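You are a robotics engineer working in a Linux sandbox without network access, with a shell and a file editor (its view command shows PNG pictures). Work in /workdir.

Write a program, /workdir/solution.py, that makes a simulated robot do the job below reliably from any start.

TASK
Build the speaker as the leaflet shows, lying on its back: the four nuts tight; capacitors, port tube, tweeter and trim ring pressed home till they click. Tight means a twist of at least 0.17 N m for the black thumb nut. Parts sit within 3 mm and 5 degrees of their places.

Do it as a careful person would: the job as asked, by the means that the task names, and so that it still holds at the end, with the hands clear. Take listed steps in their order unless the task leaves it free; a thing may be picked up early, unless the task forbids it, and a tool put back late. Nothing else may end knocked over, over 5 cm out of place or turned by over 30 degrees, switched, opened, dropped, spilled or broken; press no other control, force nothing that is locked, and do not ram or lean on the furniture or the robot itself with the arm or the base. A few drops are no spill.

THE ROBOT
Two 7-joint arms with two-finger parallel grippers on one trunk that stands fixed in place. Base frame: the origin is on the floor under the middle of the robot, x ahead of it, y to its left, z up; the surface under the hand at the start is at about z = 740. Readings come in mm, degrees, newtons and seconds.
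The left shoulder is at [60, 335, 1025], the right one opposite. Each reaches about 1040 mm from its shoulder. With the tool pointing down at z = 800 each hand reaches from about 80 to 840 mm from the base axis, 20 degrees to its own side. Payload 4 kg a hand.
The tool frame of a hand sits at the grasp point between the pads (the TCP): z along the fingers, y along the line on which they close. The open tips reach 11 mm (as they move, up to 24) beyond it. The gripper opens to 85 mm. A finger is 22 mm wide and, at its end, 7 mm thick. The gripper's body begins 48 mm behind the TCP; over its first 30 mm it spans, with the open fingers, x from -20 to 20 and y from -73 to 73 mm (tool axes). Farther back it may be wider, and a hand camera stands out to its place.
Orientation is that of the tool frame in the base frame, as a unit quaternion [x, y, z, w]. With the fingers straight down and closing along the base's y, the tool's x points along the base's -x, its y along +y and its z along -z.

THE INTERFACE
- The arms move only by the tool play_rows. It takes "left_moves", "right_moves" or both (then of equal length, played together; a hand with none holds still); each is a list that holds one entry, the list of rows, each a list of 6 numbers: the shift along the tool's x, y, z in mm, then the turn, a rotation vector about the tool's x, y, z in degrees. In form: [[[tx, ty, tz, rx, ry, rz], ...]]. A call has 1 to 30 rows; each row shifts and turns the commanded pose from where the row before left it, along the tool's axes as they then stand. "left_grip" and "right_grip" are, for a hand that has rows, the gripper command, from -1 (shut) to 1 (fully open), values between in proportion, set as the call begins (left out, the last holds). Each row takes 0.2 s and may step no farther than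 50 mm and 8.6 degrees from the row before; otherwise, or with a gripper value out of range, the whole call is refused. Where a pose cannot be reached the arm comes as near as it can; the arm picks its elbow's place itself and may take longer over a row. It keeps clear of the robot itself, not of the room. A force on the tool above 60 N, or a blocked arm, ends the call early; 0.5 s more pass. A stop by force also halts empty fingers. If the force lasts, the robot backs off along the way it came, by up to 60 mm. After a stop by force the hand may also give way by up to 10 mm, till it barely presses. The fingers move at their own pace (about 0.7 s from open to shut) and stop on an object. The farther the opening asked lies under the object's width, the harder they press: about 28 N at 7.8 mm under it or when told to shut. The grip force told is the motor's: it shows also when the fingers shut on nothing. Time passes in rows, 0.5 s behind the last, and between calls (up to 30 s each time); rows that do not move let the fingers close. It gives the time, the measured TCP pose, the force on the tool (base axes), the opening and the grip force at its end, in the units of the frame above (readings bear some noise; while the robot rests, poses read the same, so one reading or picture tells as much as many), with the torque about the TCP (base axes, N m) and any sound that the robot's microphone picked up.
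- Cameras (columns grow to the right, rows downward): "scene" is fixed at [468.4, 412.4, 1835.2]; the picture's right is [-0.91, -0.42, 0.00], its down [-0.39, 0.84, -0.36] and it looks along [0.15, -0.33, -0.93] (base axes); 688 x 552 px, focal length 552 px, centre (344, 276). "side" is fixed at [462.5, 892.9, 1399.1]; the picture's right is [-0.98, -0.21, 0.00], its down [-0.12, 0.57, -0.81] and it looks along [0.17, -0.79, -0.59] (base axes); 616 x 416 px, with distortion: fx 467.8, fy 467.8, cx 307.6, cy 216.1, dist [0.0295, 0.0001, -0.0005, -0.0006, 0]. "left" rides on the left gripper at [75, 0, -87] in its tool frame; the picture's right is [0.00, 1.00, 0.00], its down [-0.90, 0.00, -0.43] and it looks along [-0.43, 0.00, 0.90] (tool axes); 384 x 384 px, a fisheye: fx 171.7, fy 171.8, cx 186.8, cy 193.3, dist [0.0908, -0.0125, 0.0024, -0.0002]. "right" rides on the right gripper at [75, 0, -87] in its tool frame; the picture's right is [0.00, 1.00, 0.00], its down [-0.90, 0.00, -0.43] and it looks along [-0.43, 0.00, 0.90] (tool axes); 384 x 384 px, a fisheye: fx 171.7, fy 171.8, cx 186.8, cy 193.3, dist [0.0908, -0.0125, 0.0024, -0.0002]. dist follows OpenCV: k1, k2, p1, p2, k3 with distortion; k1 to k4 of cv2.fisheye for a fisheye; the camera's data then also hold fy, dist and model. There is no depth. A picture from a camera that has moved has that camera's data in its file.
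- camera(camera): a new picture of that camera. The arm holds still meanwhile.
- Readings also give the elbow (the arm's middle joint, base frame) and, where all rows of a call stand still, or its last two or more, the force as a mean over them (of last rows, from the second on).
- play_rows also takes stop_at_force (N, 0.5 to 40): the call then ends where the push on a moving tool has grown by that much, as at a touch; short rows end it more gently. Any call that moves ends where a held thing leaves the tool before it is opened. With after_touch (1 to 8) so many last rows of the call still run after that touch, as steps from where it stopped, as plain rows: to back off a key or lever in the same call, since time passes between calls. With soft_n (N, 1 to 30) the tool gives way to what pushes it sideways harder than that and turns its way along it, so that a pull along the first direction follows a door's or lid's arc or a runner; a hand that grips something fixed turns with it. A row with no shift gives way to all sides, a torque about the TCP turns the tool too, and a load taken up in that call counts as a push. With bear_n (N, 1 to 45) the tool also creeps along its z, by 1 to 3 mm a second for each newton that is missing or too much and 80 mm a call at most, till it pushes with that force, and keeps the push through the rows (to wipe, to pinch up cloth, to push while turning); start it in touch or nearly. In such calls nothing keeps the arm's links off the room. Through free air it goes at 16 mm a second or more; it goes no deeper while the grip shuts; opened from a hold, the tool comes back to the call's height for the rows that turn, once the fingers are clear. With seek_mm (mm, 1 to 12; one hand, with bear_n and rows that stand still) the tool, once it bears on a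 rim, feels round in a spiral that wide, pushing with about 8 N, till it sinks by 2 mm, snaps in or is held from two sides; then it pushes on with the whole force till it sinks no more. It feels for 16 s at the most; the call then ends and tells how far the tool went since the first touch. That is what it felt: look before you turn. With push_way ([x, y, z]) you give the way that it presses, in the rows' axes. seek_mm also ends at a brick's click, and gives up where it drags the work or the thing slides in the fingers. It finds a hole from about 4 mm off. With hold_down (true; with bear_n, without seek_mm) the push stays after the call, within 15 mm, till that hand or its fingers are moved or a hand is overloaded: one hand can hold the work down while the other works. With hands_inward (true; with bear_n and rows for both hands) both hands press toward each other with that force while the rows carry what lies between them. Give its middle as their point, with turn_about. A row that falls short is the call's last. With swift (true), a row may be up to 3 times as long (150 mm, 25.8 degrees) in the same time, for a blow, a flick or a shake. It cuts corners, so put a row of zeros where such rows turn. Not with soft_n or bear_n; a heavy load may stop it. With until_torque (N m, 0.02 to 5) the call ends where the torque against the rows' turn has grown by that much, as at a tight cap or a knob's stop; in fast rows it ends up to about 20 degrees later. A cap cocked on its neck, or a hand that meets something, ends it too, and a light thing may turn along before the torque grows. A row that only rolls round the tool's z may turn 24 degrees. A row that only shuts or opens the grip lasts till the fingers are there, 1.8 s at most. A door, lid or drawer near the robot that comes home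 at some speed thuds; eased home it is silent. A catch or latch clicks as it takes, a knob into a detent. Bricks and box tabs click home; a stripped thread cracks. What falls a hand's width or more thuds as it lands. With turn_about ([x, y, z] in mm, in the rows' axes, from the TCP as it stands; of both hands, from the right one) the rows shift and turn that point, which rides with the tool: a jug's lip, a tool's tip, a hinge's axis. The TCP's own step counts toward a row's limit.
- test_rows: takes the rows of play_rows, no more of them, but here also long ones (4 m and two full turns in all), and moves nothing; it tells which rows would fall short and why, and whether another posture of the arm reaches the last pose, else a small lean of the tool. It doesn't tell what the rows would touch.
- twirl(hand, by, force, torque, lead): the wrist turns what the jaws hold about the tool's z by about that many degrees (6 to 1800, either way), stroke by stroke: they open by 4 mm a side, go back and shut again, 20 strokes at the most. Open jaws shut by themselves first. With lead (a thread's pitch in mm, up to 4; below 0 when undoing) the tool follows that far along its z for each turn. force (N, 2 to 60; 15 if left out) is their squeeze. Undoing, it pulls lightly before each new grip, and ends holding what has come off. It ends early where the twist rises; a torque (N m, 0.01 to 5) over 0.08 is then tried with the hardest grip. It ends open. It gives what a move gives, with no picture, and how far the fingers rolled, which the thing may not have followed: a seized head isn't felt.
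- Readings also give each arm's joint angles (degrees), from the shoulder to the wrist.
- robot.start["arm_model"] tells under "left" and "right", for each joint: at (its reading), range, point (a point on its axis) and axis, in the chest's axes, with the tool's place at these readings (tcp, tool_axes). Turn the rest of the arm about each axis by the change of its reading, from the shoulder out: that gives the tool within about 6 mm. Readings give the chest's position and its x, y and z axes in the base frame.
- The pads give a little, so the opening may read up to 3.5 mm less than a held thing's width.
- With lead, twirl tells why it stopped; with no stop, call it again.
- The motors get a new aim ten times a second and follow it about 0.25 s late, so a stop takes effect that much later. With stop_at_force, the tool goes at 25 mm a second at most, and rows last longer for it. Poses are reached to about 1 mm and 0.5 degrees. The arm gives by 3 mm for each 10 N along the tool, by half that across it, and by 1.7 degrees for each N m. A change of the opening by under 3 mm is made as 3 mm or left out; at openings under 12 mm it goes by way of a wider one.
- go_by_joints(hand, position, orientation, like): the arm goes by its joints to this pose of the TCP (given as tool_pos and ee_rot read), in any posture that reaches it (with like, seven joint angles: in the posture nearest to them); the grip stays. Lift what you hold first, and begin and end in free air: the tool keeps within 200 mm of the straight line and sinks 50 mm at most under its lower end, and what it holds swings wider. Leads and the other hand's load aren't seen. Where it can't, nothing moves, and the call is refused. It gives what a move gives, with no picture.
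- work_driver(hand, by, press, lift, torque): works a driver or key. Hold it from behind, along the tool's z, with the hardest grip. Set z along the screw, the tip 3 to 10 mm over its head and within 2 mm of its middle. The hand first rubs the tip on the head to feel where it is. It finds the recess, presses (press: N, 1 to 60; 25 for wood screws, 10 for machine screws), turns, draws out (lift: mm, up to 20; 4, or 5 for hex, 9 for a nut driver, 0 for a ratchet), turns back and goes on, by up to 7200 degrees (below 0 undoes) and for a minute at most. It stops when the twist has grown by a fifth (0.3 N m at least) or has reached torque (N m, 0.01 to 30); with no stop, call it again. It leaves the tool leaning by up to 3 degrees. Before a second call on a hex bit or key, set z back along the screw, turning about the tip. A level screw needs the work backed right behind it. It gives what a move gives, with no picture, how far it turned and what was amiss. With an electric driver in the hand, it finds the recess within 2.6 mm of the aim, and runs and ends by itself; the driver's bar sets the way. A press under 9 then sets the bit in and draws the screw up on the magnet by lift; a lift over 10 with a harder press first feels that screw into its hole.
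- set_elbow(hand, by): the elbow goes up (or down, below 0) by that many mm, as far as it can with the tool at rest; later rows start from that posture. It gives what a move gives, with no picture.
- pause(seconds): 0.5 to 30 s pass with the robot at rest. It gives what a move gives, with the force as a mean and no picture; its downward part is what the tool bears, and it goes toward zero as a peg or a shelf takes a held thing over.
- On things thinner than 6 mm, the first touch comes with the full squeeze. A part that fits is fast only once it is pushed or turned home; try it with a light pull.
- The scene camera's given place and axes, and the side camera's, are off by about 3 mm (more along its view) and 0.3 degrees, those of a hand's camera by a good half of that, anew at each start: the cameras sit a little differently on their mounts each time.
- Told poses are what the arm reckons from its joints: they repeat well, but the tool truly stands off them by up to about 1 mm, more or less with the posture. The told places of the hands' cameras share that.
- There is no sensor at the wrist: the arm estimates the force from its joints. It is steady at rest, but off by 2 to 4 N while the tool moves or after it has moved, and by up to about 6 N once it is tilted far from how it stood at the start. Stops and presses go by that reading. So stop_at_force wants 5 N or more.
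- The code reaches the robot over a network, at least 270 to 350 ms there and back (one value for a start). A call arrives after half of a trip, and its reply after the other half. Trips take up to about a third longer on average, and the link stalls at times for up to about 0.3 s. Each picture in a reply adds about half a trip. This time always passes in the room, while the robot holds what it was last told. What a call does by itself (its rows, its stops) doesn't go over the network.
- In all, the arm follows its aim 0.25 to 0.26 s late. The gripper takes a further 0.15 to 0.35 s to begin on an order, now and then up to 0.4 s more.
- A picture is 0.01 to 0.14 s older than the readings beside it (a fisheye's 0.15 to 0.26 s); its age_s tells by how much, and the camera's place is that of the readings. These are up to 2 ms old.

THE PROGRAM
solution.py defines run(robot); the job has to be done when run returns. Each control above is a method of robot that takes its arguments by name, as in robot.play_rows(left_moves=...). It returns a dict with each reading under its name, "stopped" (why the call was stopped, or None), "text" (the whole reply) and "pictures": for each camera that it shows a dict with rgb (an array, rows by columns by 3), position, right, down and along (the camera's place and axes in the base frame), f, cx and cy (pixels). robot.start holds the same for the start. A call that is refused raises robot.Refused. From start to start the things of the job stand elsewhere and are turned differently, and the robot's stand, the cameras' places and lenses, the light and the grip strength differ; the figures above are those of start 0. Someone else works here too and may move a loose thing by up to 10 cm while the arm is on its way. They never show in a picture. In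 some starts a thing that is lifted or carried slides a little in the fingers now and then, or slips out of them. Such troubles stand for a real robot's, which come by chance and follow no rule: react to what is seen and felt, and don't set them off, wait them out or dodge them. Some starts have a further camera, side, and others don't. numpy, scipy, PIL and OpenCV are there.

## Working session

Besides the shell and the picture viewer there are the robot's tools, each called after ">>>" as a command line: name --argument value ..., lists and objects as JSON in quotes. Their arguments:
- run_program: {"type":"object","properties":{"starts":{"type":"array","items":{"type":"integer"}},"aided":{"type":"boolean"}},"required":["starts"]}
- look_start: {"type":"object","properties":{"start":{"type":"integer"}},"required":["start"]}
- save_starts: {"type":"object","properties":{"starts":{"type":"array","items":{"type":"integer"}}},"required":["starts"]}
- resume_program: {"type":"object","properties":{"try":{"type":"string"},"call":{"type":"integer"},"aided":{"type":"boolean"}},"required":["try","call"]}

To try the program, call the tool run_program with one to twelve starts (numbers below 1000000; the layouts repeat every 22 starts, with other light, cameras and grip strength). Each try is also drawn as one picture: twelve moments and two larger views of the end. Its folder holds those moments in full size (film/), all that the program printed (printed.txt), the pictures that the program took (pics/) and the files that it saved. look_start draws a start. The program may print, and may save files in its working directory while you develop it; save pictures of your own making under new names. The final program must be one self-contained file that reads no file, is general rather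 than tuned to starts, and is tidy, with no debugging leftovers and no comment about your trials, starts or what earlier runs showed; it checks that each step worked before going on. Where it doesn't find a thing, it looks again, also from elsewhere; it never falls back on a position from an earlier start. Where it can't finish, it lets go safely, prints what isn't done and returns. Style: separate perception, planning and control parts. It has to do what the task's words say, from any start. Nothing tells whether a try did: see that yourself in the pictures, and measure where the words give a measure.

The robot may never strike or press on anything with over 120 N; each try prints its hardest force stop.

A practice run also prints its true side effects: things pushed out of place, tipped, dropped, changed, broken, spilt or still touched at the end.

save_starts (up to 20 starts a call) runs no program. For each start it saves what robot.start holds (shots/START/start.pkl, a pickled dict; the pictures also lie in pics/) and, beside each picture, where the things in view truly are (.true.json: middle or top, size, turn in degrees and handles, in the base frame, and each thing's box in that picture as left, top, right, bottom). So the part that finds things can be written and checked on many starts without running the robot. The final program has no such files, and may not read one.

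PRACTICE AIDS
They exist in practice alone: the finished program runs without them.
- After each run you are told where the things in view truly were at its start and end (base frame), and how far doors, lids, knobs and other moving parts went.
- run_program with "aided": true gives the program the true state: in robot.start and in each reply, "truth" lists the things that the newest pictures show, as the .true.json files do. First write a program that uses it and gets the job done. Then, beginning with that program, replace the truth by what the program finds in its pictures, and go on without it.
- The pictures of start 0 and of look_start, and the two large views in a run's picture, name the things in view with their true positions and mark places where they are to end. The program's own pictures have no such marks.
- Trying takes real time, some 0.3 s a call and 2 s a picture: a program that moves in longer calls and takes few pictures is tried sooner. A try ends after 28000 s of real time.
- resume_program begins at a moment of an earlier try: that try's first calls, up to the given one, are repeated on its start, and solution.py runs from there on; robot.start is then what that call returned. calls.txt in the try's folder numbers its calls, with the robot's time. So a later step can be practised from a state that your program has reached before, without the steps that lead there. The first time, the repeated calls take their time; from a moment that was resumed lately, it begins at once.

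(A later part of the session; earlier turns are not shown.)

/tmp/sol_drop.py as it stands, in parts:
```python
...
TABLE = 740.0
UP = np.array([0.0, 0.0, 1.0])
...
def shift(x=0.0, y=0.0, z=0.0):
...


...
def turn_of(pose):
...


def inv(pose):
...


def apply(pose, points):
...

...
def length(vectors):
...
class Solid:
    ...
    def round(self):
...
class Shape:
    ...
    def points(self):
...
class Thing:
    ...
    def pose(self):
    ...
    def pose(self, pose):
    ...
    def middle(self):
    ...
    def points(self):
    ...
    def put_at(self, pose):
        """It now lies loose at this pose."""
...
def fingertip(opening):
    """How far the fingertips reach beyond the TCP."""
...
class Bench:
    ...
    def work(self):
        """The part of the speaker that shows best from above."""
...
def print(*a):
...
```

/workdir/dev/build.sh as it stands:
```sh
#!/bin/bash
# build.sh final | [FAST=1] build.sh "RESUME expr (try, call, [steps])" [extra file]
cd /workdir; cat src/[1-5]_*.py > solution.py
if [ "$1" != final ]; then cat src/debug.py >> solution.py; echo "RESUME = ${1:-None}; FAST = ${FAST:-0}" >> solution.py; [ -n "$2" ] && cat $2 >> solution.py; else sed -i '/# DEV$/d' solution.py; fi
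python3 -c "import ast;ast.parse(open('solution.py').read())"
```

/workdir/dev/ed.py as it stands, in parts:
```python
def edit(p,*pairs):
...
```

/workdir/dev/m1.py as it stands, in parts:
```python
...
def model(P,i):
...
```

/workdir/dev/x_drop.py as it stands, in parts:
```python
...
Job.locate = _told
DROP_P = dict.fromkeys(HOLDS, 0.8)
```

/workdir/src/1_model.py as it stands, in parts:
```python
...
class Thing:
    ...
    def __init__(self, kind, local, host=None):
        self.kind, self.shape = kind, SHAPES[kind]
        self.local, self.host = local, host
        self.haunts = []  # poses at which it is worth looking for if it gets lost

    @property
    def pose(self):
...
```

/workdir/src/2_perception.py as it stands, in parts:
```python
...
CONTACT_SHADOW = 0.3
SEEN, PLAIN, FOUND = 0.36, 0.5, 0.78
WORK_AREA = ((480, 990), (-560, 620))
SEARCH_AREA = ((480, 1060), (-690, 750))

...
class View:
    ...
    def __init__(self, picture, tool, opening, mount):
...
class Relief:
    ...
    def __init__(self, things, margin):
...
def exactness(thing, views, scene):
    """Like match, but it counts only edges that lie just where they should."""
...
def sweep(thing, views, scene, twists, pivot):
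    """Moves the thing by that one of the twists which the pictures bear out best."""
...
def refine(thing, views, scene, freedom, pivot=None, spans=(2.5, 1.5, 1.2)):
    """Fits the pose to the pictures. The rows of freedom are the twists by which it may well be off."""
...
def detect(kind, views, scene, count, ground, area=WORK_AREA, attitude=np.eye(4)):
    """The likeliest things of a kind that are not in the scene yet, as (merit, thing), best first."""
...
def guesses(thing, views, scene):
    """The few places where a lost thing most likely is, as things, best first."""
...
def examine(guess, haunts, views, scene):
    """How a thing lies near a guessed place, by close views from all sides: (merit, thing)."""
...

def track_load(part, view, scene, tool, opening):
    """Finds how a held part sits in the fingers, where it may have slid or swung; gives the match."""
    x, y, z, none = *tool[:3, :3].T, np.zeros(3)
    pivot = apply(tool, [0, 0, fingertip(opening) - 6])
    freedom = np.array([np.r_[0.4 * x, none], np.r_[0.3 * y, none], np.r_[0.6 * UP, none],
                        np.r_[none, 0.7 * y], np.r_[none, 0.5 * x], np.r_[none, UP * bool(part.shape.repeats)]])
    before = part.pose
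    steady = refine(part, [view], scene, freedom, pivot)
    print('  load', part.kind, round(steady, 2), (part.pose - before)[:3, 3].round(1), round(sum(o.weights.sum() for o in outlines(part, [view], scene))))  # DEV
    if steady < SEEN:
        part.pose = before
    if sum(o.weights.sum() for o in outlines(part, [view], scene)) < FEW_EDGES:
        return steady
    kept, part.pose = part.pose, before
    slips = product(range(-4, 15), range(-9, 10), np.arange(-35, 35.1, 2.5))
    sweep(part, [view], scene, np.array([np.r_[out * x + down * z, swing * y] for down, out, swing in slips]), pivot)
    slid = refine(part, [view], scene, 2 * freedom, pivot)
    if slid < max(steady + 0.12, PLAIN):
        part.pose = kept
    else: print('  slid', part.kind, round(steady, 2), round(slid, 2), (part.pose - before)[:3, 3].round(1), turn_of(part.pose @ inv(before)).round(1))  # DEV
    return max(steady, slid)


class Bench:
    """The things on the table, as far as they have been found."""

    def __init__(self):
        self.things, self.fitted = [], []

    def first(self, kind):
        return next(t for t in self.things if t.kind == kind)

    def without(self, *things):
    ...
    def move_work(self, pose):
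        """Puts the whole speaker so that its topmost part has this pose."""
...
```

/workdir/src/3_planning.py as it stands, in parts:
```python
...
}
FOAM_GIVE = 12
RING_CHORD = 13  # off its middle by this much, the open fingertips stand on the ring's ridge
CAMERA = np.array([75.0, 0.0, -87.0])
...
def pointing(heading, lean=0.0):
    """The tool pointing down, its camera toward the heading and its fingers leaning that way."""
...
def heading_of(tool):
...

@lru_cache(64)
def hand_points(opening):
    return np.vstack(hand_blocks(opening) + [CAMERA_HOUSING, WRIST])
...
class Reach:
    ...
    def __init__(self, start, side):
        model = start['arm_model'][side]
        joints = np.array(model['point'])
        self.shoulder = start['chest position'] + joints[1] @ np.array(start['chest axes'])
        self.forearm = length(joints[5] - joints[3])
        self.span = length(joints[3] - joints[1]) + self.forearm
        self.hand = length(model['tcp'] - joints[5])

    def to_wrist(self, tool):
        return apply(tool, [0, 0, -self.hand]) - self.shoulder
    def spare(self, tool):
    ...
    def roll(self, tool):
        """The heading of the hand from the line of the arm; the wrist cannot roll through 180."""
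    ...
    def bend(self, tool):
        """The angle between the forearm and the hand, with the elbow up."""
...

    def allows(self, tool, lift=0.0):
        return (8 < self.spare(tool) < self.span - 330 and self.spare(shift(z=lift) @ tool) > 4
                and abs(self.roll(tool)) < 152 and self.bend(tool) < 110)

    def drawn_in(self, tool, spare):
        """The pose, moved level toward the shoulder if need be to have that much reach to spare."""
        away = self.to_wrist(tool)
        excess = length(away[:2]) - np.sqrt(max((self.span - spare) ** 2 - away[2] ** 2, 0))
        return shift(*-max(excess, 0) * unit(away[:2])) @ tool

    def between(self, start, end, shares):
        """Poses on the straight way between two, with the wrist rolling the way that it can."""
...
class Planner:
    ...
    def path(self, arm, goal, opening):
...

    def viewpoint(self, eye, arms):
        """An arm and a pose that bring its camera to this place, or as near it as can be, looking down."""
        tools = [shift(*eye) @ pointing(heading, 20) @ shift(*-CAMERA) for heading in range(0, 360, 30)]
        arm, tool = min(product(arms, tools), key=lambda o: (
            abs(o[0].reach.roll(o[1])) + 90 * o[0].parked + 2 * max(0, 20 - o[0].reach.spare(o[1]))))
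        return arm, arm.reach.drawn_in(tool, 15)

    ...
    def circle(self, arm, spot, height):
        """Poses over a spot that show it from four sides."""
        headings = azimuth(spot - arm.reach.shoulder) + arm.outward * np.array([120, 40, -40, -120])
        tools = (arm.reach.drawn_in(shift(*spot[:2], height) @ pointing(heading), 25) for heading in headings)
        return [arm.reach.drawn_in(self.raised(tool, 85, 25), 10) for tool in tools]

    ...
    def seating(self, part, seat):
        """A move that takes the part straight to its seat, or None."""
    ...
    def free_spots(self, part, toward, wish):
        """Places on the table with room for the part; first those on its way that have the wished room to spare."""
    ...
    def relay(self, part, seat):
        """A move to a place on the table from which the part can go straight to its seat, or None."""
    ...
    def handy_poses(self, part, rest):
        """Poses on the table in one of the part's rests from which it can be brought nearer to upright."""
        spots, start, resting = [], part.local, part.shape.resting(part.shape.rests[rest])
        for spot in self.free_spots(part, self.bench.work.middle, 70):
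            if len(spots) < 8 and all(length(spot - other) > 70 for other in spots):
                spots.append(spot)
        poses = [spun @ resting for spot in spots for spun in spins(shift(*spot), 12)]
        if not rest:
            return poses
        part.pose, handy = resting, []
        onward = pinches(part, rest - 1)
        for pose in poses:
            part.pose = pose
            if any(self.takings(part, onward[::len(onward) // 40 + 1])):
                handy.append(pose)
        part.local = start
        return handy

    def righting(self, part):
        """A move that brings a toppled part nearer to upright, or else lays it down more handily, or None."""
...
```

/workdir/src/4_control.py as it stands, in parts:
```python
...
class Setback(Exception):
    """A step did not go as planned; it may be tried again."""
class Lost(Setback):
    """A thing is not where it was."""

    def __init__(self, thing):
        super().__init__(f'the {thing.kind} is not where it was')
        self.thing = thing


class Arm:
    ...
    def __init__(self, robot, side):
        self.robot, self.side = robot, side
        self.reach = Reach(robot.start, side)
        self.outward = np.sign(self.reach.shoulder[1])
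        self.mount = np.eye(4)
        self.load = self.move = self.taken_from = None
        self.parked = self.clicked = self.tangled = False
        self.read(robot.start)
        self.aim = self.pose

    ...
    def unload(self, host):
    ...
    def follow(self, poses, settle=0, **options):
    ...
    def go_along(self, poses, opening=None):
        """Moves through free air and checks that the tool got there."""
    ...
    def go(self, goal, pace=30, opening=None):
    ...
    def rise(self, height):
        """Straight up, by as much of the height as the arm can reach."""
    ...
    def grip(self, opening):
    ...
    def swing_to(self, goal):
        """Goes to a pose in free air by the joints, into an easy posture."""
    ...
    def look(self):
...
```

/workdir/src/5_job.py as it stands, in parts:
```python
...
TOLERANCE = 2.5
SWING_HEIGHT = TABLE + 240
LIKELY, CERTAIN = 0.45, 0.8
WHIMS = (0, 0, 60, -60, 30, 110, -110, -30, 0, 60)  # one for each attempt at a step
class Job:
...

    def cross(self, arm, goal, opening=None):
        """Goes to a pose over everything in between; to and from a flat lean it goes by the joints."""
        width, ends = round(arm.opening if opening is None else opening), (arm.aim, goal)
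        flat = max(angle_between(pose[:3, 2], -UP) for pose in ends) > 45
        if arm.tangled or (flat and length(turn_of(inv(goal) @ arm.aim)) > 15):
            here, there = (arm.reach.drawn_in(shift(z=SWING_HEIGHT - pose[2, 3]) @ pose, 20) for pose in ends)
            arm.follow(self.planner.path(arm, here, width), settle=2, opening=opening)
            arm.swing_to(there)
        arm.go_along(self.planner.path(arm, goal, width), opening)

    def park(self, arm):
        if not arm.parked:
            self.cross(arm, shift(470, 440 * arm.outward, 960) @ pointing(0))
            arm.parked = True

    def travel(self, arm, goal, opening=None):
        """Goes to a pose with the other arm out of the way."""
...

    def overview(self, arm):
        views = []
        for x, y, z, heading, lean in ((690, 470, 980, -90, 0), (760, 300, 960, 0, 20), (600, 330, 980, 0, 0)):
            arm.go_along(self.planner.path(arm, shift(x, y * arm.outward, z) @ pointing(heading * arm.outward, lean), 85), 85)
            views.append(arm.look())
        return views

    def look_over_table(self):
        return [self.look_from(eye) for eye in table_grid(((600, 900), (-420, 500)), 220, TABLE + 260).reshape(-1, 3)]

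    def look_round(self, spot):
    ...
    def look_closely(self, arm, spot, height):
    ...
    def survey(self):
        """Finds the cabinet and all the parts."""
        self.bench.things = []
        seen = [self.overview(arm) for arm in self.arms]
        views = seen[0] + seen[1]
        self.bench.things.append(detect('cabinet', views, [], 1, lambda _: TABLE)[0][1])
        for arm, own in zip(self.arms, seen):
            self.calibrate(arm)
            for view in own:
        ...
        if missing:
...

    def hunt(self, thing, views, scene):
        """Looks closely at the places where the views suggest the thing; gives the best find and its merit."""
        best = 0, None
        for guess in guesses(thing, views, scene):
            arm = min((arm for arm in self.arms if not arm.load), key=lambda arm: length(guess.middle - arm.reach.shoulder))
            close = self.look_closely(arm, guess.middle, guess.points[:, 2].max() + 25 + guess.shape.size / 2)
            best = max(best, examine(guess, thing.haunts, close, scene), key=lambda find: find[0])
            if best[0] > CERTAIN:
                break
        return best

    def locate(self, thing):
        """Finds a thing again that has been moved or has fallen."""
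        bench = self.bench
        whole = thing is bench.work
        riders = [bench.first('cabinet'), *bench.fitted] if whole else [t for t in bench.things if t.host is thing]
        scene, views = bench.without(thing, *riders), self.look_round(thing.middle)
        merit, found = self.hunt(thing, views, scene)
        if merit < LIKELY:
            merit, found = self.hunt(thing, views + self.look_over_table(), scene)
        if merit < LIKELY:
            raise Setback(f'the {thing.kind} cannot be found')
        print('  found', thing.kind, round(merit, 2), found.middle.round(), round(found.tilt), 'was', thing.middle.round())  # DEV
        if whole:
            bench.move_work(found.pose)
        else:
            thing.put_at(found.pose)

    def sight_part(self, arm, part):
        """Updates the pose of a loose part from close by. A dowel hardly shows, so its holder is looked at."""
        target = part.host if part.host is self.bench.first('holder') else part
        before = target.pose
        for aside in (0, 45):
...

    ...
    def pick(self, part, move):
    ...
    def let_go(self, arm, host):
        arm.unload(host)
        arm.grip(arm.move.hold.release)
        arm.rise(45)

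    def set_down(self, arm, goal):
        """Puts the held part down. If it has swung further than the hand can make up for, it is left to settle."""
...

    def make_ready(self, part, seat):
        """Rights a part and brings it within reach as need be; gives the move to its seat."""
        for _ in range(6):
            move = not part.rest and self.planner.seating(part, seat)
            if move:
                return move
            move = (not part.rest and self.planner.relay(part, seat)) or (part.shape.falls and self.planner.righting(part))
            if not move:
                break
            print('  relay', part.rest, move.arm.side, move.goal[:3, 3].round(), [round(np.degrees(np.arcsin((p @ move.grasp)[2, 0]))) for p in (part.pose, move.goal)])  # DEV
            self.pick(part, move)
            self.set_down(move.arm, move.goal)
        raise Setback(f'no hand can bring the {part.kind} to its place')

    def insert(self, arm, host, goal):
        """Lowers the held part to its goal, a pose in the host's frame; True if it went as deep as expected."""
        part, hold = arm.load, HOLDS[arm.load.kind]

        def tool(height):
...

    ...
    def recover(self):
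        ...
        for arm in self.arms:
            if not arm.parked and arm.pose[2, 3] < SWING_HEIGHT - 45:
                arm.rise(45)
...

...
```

```bash
cd /workdir/dev; cat ed.py; cat > e1.py <<'E'
from ed import edit
edit('2_perception.py',
(("def track_load(", "class Bench:"), '''def track_load(part, view, scene, tool, opening):
    """Finds how a held part sits in the fingers, where it may have slid or swung."""
    x, y, z, none = *tool[:3, :3].T, np.zeros(3)
    pivot = apply(tool, [0, 0, fingertip(opening) - 6])
    freedom = np.array([np.r_[0.4 * x, none], np.r_[0.3 * y, none], np.r_[0.6 * UP, none],
                        np.r_[none, 0.7 * y], np.r_[none, 0.5 * x], np.r_[none, UP * bool(part.shape.repeats)]])
    before = part.pose
    if refine(part, [view], scene, freedom, pivot) < SEEN:
        part.pose = before
    steady, merit = part.pose, exactness(part, [view], scene)
    print('  load', part.kind, round(merit, 2), (part.pose - before)[:3, 3].round(1))  # DEV
    part.pose = before
    slips = product(range(-4, 15), range(-9, 10), np.arange(-35, 35.1, 2.5))
    sweep(part, [view], scene, np.array([np.r_[out * x + down * z, swing * y] for down, out, swing in slips]), pivot)
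    refine(part, [view], scene, 2 * freedom, pivot)
    if exactness(part, [view], scene) < merit + CLEARLY_BETTER:
        part.pose = steady
    else: print('  slid', part.kind, round(merit, 2), round(exactness(part, [view], scene), 2), (part.pose - before)[:3, 3].round(1), turn_of(part.pose @ inv(before)).round(1))  # DEV


'''),
("SEEN, PLAIN, FOUND = 0.36, 0.5, 0.78\n", "SEEN, PLAIN, FOUND = 0.36, 0.5, 0.78\nCLEARLY_BETTER = 0.22\n"))
edit('3_planning.py',
("""        self.hand = length(model['tcp'] - joints[5])
""", """        self.hand = length(model['tcp'] - joints[5])
        self.outward = np.sign(self.shoulder[1])
"""),
(("    def allows(", "    def drawn_in("), '''    def allows(self, tool, lift=0.0):
        """Whether the hand can be there and rise by the lift, with an easy wrist and off the other arm's side."""
        lifted = shift(z=lift) @ tool
        return (8 < self.spare(tool) < self.span - 330 and self.spare(lifted) > 4
                and abs(self.roll(tool)) < (135 if leans_far(tool) else 152)
                and self.bend(tool) > 25 and self.bend(lifted) < 112
                and min(apply(tool, [[0, 0, 0], [0, 0, -self.hand]])[:, 1] * self.outward) > -230)

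'''),
('''@lru_cache(64)
def hand_points''', '''def leans_far(tool):
    return not -5 < np.degrees(np.arcsin(tool[2, 0])) < 45


@lru_cache(64)
def hand_points'''),
('''    def viewpoint(''', '''    @staticmethod
    def aloft(arm, tool):
        """An upright pose high over the given one."""
        return arm.reach.drawn_in(shift(*tool[:2, 3], ALOFT) @ pointing(heading_of(tool)), 20)

    def viewpoint('''),
("FOAM_GIVE = 12\n", "ALOFT = TABLE + 240\nFOAM_GIVE = 12\n"))
edit('4_control.py',
("        self.outward = np.sign(self.reach.shoulder[1])\n", ""))
edit('5_job.py',
(("    def cross(", "    def park("), '''    def cross(self, arm, goal, opening=None):
        """Goes to a pose over everything in between. A hand that leans far is set upright while it turns."""
        width, ends = round(arm.opening if opening is None else opening), (arm.aim, goal)
        if arm.tangled or (any(map(leans_far, ends)) and length(turn_of(inv(goal) @ arm.aim)) > 15):
            here, there = (self.planner.aloft(arm, pose) for pose in ends)
            arm.follow(self.planner.path(arm, here, width), settle=2, opening=opening)
            if arm.tangled:
                arm.swing_to(there)
            else:
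                arm.go(there)
        arm.go_along(self.planner.path(arm, goal, width), opening)

'''),
("SWING_HEIGHT = TABLE + 240\n", ""), ("SWING_HEIGHT - 45", "ALOFT - 45"),
(("    def overview(", "    def look_over_table("), '''    def overview(self, arm):
        """Pictures of the arm's own half of the table."""
        views, side = [], arm.reach.outward
        for x, y, z, heading, lean in ((690, 470, 980, -90, 0), (760, 300, 960, 0, 20), (600, 330, 980, 0, 0)):
            self.travel(arm, shift(x, y * side, z) @ pointing(heading * side, lean), 85)
            views.append(arm.look())
        return views

'''),
("""        self.bench.things.append(detect('cabinet', views, [], 1, lambda _: TABLE)[0][1])
""", """        self.bench.things = [cabinet for _, cabinet in detect('cabinet', views, [], 1, lambda _: TABLE)]
"""),
('''        self.bench.things = []
        seen =''', '''        seen ='''),
(("    def hunt(", "    def sight_part("), '''    def hunt(self, thing, views, scene):
        """Looks closely at the places where the views suggest the thing; gives the best find, or None.

        A place counts for less each time that the thing was found there in vain."""
        finds = []
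        for guess in guesses(thing, views, scene):
            arm = min((arm for arm in self.arms if not arm.load), key=lambda arm: length(guess.middle - arm.reach.shoulder))
            close = self.look_closely(arm, guess.middle, guess.points[:, 2].max() + 25 + guess.shape.size / 2)
            merit, found = examine(guess, thing.haunts, close, scene)
            if merit > LIKELY:
                finds.append((merit - 0.1 * sum(length(found.middle - spot) < 4 for spot in thing.finds), found))
            if finds and finds[-1][0] > CERTAIN:
                break
        return max(finds, key=lambda find: find[0])[1] if finds else None

    def locate(self, thing):
        """Finds a thing again that has been moved or has fallen."""
        bench = self.bench
        whole = thing is bench.work
        riders = [bench.first('cabinet'), *bench.fitted] if whole else [t for t in bench.things if t.host is thing]
        scene, views = bench.without(thing, *riders), self.look_round(thing.middle)
        found = self.hunt(thing, views, scene) or self.hunt(thing, views + self.look_over_table(), scene)
        if not found:
            raise Setback(f'the {thing.kind} cannot be found')
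        print('  found', thing.kind, found.middle.round(), round(found.tilt), 'was', thing.middle.round())  # DEV
        thing.finds.append(found.middle)
        if whole:
            bench.move_work(found.pose)
        else:
            thing.put_at(found.pose)

'''),
('''        arm.unload(host)
        arm.grip(arm.move.hold.release)
        arm.rise(45)
''', '''        part = arm.unload(host)
        arm.grip(arm.move.hold.release)
        arm.rise(max(45, part.points[:, 2].max() + 35 - arm.pose[2, 3]))
'''),
(("    def make_ready(", "    def insert("), '''    def make_ready(self, part, seat):
        """Rights a part and brings it within reach as need be; gives the move to its seat."""
        for _ in range(8):
            toppled = bool(part.rest)
            move = not toppled and self.planner.seating(part, seat)
            if move:
                return move
            move = (not toppled and self.planner.relay(part, seat)) or (part.shape.falls and self.planner.righting(part))
            if not move:
                break
            print('  relay', part.rest, move.arm.side, move.goal[:3, 3].round(), [round(np.degrees(np.arcsin((p @ move.grasp)[2, 0]))) for p in (part.pose, move.goal)])  # DEV
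            self.pick(part, move)
            self.set_down(move.arm, move.goal)
            if toppled and not part.rest and part.kind == 'capacitor':  # Lying down, its ends look much alike.
                self.locate(part)
        raise Lost(part, 'lies where no hand can take it')

'''))
edit('4_control.py',
('''    def __init__(self, thing):
        super().__init__(f'the {thing.kind} is not where it was')''', '''    def __init__(self, thing, trouble='is not where it should be'):
        super().__init__(f'the {thing.kind} {trouble}')'''),
('"""A thing is not where it was."""', '"""A thing has to be looked for again."""'))
E
python3 e1.py; cd ..; sed -i 's/arm\.outward/arm.reach.outward/g' src/*.py; grep -n "outward" src/*.py
```

```text
def edit(p,*pairs):
    p='/workdir/src/'+p; s=open(p).read()
    for a,b in pairs:
        if isinstance(a,tuple):
            i=s.index(a[0]); j=s.index(a[1],i) if a[1] else len(s); s=s[:i]+b+s[j:]; continue
        assert s.count(a)==1,(p,a,s.count(a))
        s=s.replace(a,b)
    open(p,'w').write(s)
src/2_perception.py:107:                outward = unit((local_eye + distance[:, None] * local_rays[first])[:, :2] - solid.at)
src/2_perception.py:108:                lit = np.where(face == 2, np.maximum(outward @ up[:2], 0), lit)
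src/3_planning.py:85:        self.outward = np.sign(self.shoulder[1])
src/3_planning.py:109:                and min(apply(tool, [[0, 0, 0], [0, 0, -self.hand]])[:, 1] * self.outward) > -230)
src/3_planning.py:282:        headings = azimuth(spot - arm.reach.shoulder) + arm.reach.outward * np.array([120, 40, -40, -120])
src/5_job.py:57:            self.cross(arm, shift(470, 440 * arm.reach.outward, 960) @ pointing(0))
src/5_job.py:75:        views, side = [], arm.reach.outward
```

```bash
cd /workdir/dev; cat > e1.py <<'E'
from ed import edit
edit('1_model.py',
("""        self.haunts = []  # poses at which it is worth looking for if it gets lost
""","""        self.haunts = []  # poses at which it is worth looking for if it gets lost
        self.finds = []  # places where it was found after that
"""))
E
python3 e1.py; cd ..; sed -i 's/DROP_P = dict.fromkeys(HOLDS, 0.8)/DROP_P = {**dict.fromkeys(HOLDS, 0.15), "capacitor": .7, "brace": .8, "dowel": .4, "nut": .6, "port": .8, "tweeter": .5}/' dev/x_drop.py; FAST=1 dev/build.sh None dev/x_drop.py; python3 -m pyflakes solution.py 2>&1 | head; cat dev/t12.py | head -50; ls runs/015_start19 runs/015_start19/film | head -40
```

```text
python3.13: No module named pyflakes
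from lib import *
class R: pass
def mkjob(r,n):
    rb=R(); rb.start=r.start; job=Job(rb); st=r.snap(n)
    T=job.bench.things=[Thing(k,p) for k,p in st['scene']]
    for t,h in zip(T,st['hosts']):
        if h is not None: t.ride_on(T[h])
    job.bench.fitted=[T[i] for i in st['fitted']]; job.planner.table=st['table']; return job
def lean(tool): return round(np.degrees(np.arctan2(tool[2,0],-tool[2,2])))
if __name__=='__main__':
  rng=np.random.default_rng(int(sys.argv[2]))
  r=Run(sys.argv[1])
  for l in open('../runs/%s/notes.txt'%r.name):
    if 'STEP' not in l: continue
    n=int(l.split()[0]); kind=l.split()[4]
    if not SHAPES[kind].falls: continue
    job=mkjob(r,n); host=job.bench.work
    part=(max if kind=='nut' else min)([t for t in job.bench.things if t.kind==kind and t not in job.bench.fitted],key=lambda t:length(t.middle-host.middle))
    part.ride_on(None); at=part.middle; others=job.bench.without(part)
    for rest in part.shape.rests[1:]:
        while 1:
            part.pose=shift(*(at[:2]+rng.normal(0,30,2)),TABLE)@turn(z=rng.uniform(0,360))@part.shape.resting(rest)
            if all(part.overlap(o)<=0 for o in others) and part.middle[0]>505: break
        out='%s rest%d at %s:'%(kind,part.rest,part.middle.round()); 
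        for k in range(5):
            if not part.rest: break
            t0=time.time(); m=job.planner.righting(part)
            if not m: out+=' NONE %.0fs (gap %.1f)'%(time.time()-t0,min(o.distance(part.points).min() for o in others)); break
            a,b=part.pose@m.grasp,m.goal@m.grasp; part.pose=m.goal
            out+=' [%s %d/%d→%d/%d rest%d %d,%d %.0fs]'%(m.arm.side[0],lean(a),m.arm.reach.roll(a),lean(b),m.arm.reach.roll(b),part.rest,*part.middle[:2],time.time()-t0)
        print(out,flush=True)
runs/015_start19:
calls.txt
film
film.png
log.pkl
notes.txt
pics
printed.txt
solution.py

runs/015_start19/film:
00_0s.png
01_59s.png
02_143s.png
03_242s.png
04_376s.png
05_587s.png
06_903s.png
07_1124s.png
08_1399s.png
09_1726s.png
10_2126s.png
11_2512s.png
```

```bash
cd /workdir/dev; export OMP_NUM_THREADS=1; python3 t12.py 014_start12 1 > /tmp/o1 2>&1 & python3 t12.py 014_start15 2 > /tmp/o2 2>&1; wait; cat /tmp/o1 /tmp/o2 | cut -c1-220; cat t8.py
```

```text
capacitor rest1 at [ 760. -224.  748.]: [r 0/43→0/20 rest1 655,-234 3s] [r -20/17→70/5 rest0 780,-185 0s]
capacitor rest2 at [ 711. -222.  752.]: [r -20/-72→70/99 rest1 680,-135 2s] [r -20/63→70/64 rest0 730,-109 1s]
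capacitor rest1 at [ 676. -340.  748.]: [r 0/-71→0/-4 rest1 730,-285 3s] [r 60/109→-30/-45 rest0 630,-209 1s]
capacitor rest2 at [ 700. -357.  752.]: [r -20/52→70/99 rest1 680,-135 3s] [r -20/63→70/64 rest0 730,-110 0s]
coil rest1 at [ 638. -319.  756.]: [r 0/17→0/2 rest1 680,-360 3s] [r -40/72→50/-1 rest0 680,-160 1s]
pad rest1 at [ 610. -139.  777.]: [r -30/-43→60/-10 rest0 730,-260 0s]
pad rest2 at [ 612. -155.  757.]: [r -20/-27→70/-11 rest1 730,-260 3s] [r -40/-78→50/-3 rest0 680,-309 1s]
pad rest1 at [ 605. -294.  777.]: [r -40/-42→50/-8 rest0 655,-284 1s]
pad rest2 at [ 580. -300.  757.]: [r -30/-48→60/-8 rest1 655,-285 3s] [r -50/63→40/0 rest0 605,-335 2s]
brace rest1 at [ 619. -409.  804.]: [r -20/7→70/4 rest0 655,-360 0s]
brace rest2 at [ 606. -395.  746.]: [r 40/-27→-50/-39 rest1 579,-359 1s] [r 50/56→-40/-42 rest0 604,-360 2s]
dowel rest1 at [ 511. -156.  744.]: [r 0/-10→0/0 rest1 605,-335 1s] [r -40/-69→50/-2 rest0 655,-160 1s]
dowel rest1 at [ 560. -157.  744.]: [r 0/-32→0/0 rest1 605,-335 2s] [r -40/-69→50/-2 rest0 655,-160 1s]
dowel rest1 at [ 559. -207.  744.]: NONE 1s (gap 1.3)
dowel rest1 at [ 567. -231.  744.]: [l 50/-80→-40/-109 rest0 655,-160 0s]
nut rest1 at [508. 434. 752.]: [l -30/-76→60/62 rest0 805,365 0s]
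nut rest2 at [554. 431. 747.]: [l 60/-72→-30/30 rest1 555,240 1s] [l -30/-122→60/56 rest0 705,-210 1s]
nut rest1 at [546. 430. 752.]: [l -30/-89→60/62 rest0 805,365 0s]
nut rest2 at [542. 372. 747.]: [l 60/-112→-30/30 rest1 555,240 1s] [l 70/77→-20/73 rest0 555,240 1s]
nut rest1 at [523. 314. 752.]: [l -30/-19→60/62 rest0 805,365 0s]
nut rest2 at [527. 355. 747.]: [l 60/80→-30/30 rest1 555,240 1s] [l 70/77→-20/73 rest0 555,240 1s]
nut rest1 at [630. 236. 752.]: [l -30/50→60/62 rest0 805,365 0s]
nut rest2 at [602. 248. 747.]: [l 0/-4→0/67 rest2 755,240 10s] [l 0/-7→0/55 rest2 605,240 10s] [l 0/-20→0/69 rest2 680,239 11s] [l 0/-21→0/69 rest2 680,240 9s] [l 0/-21→0/69 rest2 680,240 9s]
tweeter rest1 at [837. 425. 764.]: [l 33/-56→-40/40 rest0 580,240 1s]
tweeter rest2 at [918. 416. 762.]: [l 55/-60→-37/53 rest1 605,240 2s] [l -3/-107→70/14 rest0 830,415 3s]
port rest1 at [845. 292. 758.]: [l 33/88→-50/74 rest0 630,240 2s]
port rest2 at [903. 273. 767.]: [l 30/-22→30/-6 rest2 680,-185 3s] [r 60/2→-37/-20 rest1 580,-360 3s] [r 43/-46→-40/39 rest0 580,-285 0s]
woofer rest1 at [849. 177. 781.]: [l 10/-86→10/-14 rest1 855,240 3s] [l 2/43→60/-9 rest0 855,215 1s]
capacitor rest1 at [ 685. -265.  748.]: [r -30/-60→60/18 rest0 730,-285 1s]
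capacitor rest2 at [ 670. -226.  752.]: [r -30/-62→60/106 rest1 680,-235 2s] [r -30/66→60/19 rest0 755,-110 1s]
capacitor rest1 at [ 732. -315.  748.]: [r 0/-38→0/-4 rest1 730,-285 3s] [r -30/72→60/42 rest0 755,-110 1s]
capacitor rest2 at [ 739. -368.  752.]: [r -30/80→60/106 rest1 680,-235 2s] [r -30/66→60/18 rest0 730,-285 1s]
coil rest1 at [ 653. -294.  756.]: [r -30/49→60/42 rest0 755,-110 1s]
pad rest1 at [ 607. -201.  777.]: [r -40/-51→50/-15 rest0 680,-235 2s]
pad rest2 at [ 609. -164.  757.]: [r -30/-81→60/-16 rest1 680,-235 3s] [r -40/-79→50/-15 rest0 680,-235 3s]
pad rest1 at [ 564. -277.  777.]: [r -30/-12→60/-7 rest0 705,-285 0s]
pad rest2 at [ 545. -353.  757.]: [r -40/28→50/-7 rest1 705,-285 1s] [r -40/67→50/-7 rest0 705,-285 2s]
brace rest1 at [ 657. -399.  804.]: [r 50/-32→-40/-40 rest0 605,-385 0s]
brace rest2 at [ 654. -396.  746.]: [r -30/50→60/-3 rest1 730,-309 1s] [r -40/-74→50/0 rest0 655,-335 3s]
dowel rest1 at [ 568. -136.  744.]: [r 0/-33→0/0 rest1 605,-335 2s] [r -40/69→50/-2 rest0 655,-160 1s]
dowel rest1 at [ 570. -166.  744.]: [r -40/119→50/-2 rest0 655,-160 0s]
dowel rest1 at [ 582. -198.  744.]: [r 0/0→0/-4 rest1 680,-285 3s] [r 50/-7→-40/-40 rest0 605,-235 1s]
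dowel rest1 at [ 554. -277.  744.]: [r -40/-29→50/-1 rest0 680,-160 1s]
nut rest1 at [526. 449. 752.]: [l -30/105→60/23 rest0 780,340 1s]
nut rest2 at [520. 493. 747.]: [l 0/-7→0/54 rest2 755,214 9s] [l 60/-54→-30/-126 rest1 630,-210 2s] [r -20/-10→70/54 rest0 604,-310 0s]
nut rest1 at [509. 383. 752.]: [l -30/121→60/23 rest0 780,340 1s]
nut rest2 at [550. 439. 747.]: [l 0/-2→0/42 rest2 755,190 5s] [l 0/11→0/41 rest2 755,190 6s] [l 0/11→0/41 rest2 755,190 6s] [l 0/11→0/41 rest2 755,190 6s] [l 0/11→0/41 rest2 755,190 6s]
nut rest1 at [538. 317. 752.]: [l -30/29→60/23 rest0 780,340 1s]
nut rest2 at [520. 345. 747.]: [l 0/0→0/41 rest2 755,190 10s] [l 0/11→0/41 rest2 755,190 6s] [l 0/11→0/41 rest2 755,189 6s] [l 0/11→0/41 rest2 755,190 6s] [l 0/11→0/41 rest2 755,190 6s]
nut rest1 at [506. 273. 752.]: [l 10/92→10/63 rest1 780,340 3s] [l 50/-44→-40/67 rest0 655,215 0s]
nut rest2 at [541. 220. 747.]: [r 60/-66→-30/39 rest1 630,-235 2s] [r -20/-119→70/58 rest0 654,-360 0s]
tweeter rest1 at [749. 488. 764.]: [l -33/-130→40/-29 rest0 830,14 2s]
tweeter rest2 at [809. 395. 762.]: [l 15/29→15/-29 rest2 755,290 3s] [l -29/-57→67/59 rest1 655,-185 1s] [r -13/-12→60/0 rest0 655,-335 0s]
port rest1 at [835. 398. 758.]: [l -33/-127→50/-20 rest0 780,315 2s]
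port rest2 at [852. 420. 767.]: [l 60/8→-37/107 rest1 780,315 2s] [l -13/-46→70/18 rest0 805,390 1s]
woofer rest1 at [868. 246. 781.]: [l 42/42→-20/108 rest0 780,190 1s]
from lib import *
for name in sys.argv[1:]:
    r=Run(name);j=Job(r);V=[r.view(c) for c in r.cams()[:6]];b=j.bench;b.things=r.scene(30)[:1];print(b.take_stock(V),end=' ');P=j.planner;P.mark_table()
    out=[];t0=time.time()
    for kind,host,place in STEPS:
        host=b.first(host);part=(max if kind=='nut' else min)([t for t in b.things if t.kind==kind and t not in b.fitted],key=lambda t:length(t.middle-host.middle))
        if kind=='nut':
            pull=P.pull()
            if pull is not None: out.append('pull %s %s'%(pull[:2,3],bool(P.move(b.work,[pull@b.work.pose]))));b.move_work(pull@b.work.pose)
        seat=host.pose@shift(*place);m=P.seating(part,seat)
        if not m:
            q=P.relay(part,seat)
            if q: out.append('relay %s %s'%(q.arm.side[0],q.goal[:2,3]));part.pose=q.goal;m=P.seating(part,seat)
        if m:
            a,g,goal=m.arm,m.grasp,m.goal;h=HOLDS[kind]
            for x in j.arms: x.parked=x is not a
            out.append('%s %s%.0f c%.0f>%.1f'%(kind[:3],a.side[0],angle_between(g[:3,2],-UP),clearance(apply(part.pose@g,hand_points(h.gape)),b.without(part)),clearance(apply(shift(z=h.drop)@goal@g,hand_points(h.release)),b.without(part))))
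        else: out.append(kind+' NONE')
        part.ride_on(host);part.pose=seat;b.fitted.append(part)
        if not P.press(part,0): out.append('NOPRESS')
    print(name,'%.0fs'%(time.time()-t0),'|'.join(out if name[-1] in '9' else [o for o in out if o[:3] in('rel','pul','NOP') or 'NONE' in o]))
```

```bash
cd /workdir/dev; export OMP_NUM_THREADS=1; cat > e1.py <<'E'
from ed import edit
edit('3_planning.py',
("""        for spot in self.free_spots(part, self.bench.work.middle, 70):
            if len(spots) < 8 and all(length(spot - other) > 70 for other in spots):""",
"""        for spot in self.free_spots(part, self.bench.work.middle, 70):
            if len(spots) < 24 and all(length(spot - other) > 45 for other in spots):"""))
E
python3 e1.py; sed -i "s/if not SHAPES\[kind\].falls: continue/if not SHAPES[kind].falls or (sys.argv[3:] and kind not in sys.argv[3:]): continue/" t12.py; (python3 t12.py 014_start12 1 nut; python3 t12.py 014_start31 1 nut) > /tmp/o1 2>&1 & (python3 t12.py 014_start15 2 nut; python3 t12.py 014_start5 2 nut) > /tmp/o2 2>&1; wait; cat /tmp/o1 /tmp/o2 | grep rest2 | cut -c1-220
```

```text
nut rest2 at [512. 447. 747.]: [l 60/-77→-30/30 rest1 555,240 3s] [r 70/-31→-20/71 rest0 705,-235 2s]
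nut rest2 at [544. 385. 747.]: [l 60/-74→-30/79 rest1 755,289 3s] [l -20/-76→70/36 rest0 730,-210 0s]
nut rest2 at [516. 346. 747.]: [l 60/-79→-30/79 rest1 755,289 3s] [l -20/-76→70/36 rest0 730,-210 0s]
nut rest2 at [641. 227. 747.]: [l 60/-23→-30/79 rest1 755,289 4s] [l -20/-76→70/36 rest0 730,-210 0s]
nut rest2 at [526. 449. 747.]: [l 60/-75→-30/30 rest1 555,240 5s] [l -30/-122→60/60 rest0 555,-34 1s]
nut rest2 at [514. 374. 747.]: [l 60/-83→-30/30 rest1 555,240 4s] [l 70/76→-20/59 rest0 555,240 0s]
nut rest2 at [507. 319. 747.]: [l 60/86→-30/49 rest1 555,290 4s] [l -30/-94→60/60 rest0 655,-210 1s]
nut rest2 at [511. 199. 747.]: [r 60/-25→-30/67 rest1 655,-260 5s] [r -20/-85→70/60 rest0 630,-360 1s]
nut rest2 at [515. 494. 747.]: [l 0/4→0/54 rest2 755,215 17s] [l 60/-54→-30/-126 rest1 630,-210 4s] [r -20/-10→70/60 rest0 630,-359 0s]
nut rest2 at [519. 375. 747.]: [l 0/-48→0/53 rest2 755,240 20s] [l 60/-35→-30/-126 rest1 630,-210 4s] [r -20/-10→70/57 rest0 705,-210 1s]
nut rest2 at [525. 304. 747.]: [l 0/-37→0/53 rest2 755,240 17s] [l 60/-35→-30/-126 rest1 630,-210 4s] [r -20/-10→70/57 rest0 705,-210 1s]
nut rest2 at [556. 271. 747.]: [l 0/12→0/42 rest2 755,190 11s] [l 60/-86→-30/-126 rest1 630,-210 4s] [r -20/-10→70/60 rest0 629,-360 0s]
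```

```bash
cd /workdir/dev; export OMP_NUM_THREADS=1; tail -3 /tmp/o1 /tmp/o2 | cut -c1-200; grep -n "len(spots)" ../src/3_planning.py; (timeout 550 python3 t8.py 015_start19 015_start20 015_start21 015_start17 014_start12 > /tmp/o3 2>&1) & (timeout 550 python3 t8.py 015_start13 015_start36 014_start5 014_start11 013_start8 > /tmp/o4 2>&1); wait; cat /tmp/o3 /tmp/o4 | cut -c1-700
```

```text
363:            if len(spots) < 24 and all(length(spot - other) > 45 for other in spots):
[] 015_start19 12s boa r0 c9>7.6|cap r10 c20>4.1|cap r0 c20>2.6|coi r0 c17>2.1|pad l6 c3>3.2|pad r6 c12>3.2|bra r10 c18>11.5|dow l10 c2>2.5|dow l10 c2>2.5|dow l10 c2>2.5|dow r10 c2>2.5|baf l0 c3>17.3|nut l0 c11>3.1|nut l0 c14>3.1|nut l0 c14>3.1|relay r [ 630. -135.]|nut r0 c9>3.1|twe l10 c20>3.3|por l26 c20>2.7|woo l18 c20>17.3|rin r10 c10>0.4
[] 015_start20 12s pull [-8.  0.] True|relay l [ 680. -160.]
[] 015_start21 11s relay l [ 655. -160.]
[] 015_start17 12s relay l [ 630. -135.]
[] 014_start12 14s pull [-16. -12.] True|relay l [ 655. -135.]
[] 015_start13 13s relay r [ 605. -135.]
[] 015_start36 14s pull [-24.  -8.] True|relay l [ 655. -135.]
[] 014_start5 12s relay r [ 655. -235.]|pull [-8. -4.] True|relay l [ 605. -110.]
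[] 014_start11 13s relay l [ 630. -135.]
[] 013_start8 13s relay l [ 655. -160.]tail: option used in invalid context -- 3
```

```bash
cd /workdir; FAST=1 dev/build.sh None dev/x_drop.py; tail -3 solution.py
```

```text
        print('  TRUE', [(t['centre'], t.get('tilt')) for t in sorted(tr, key=lambda t: length(t['centre'] - thing.middle))[:1]])
Job.locate = _told
DROP_P = {**dict.fromkeys(HOLDS, 0.15), "capacitor": .7, "brace": .8, "dowel": .4, "nut": .6, "port": .8, "tweeter": .5}
```

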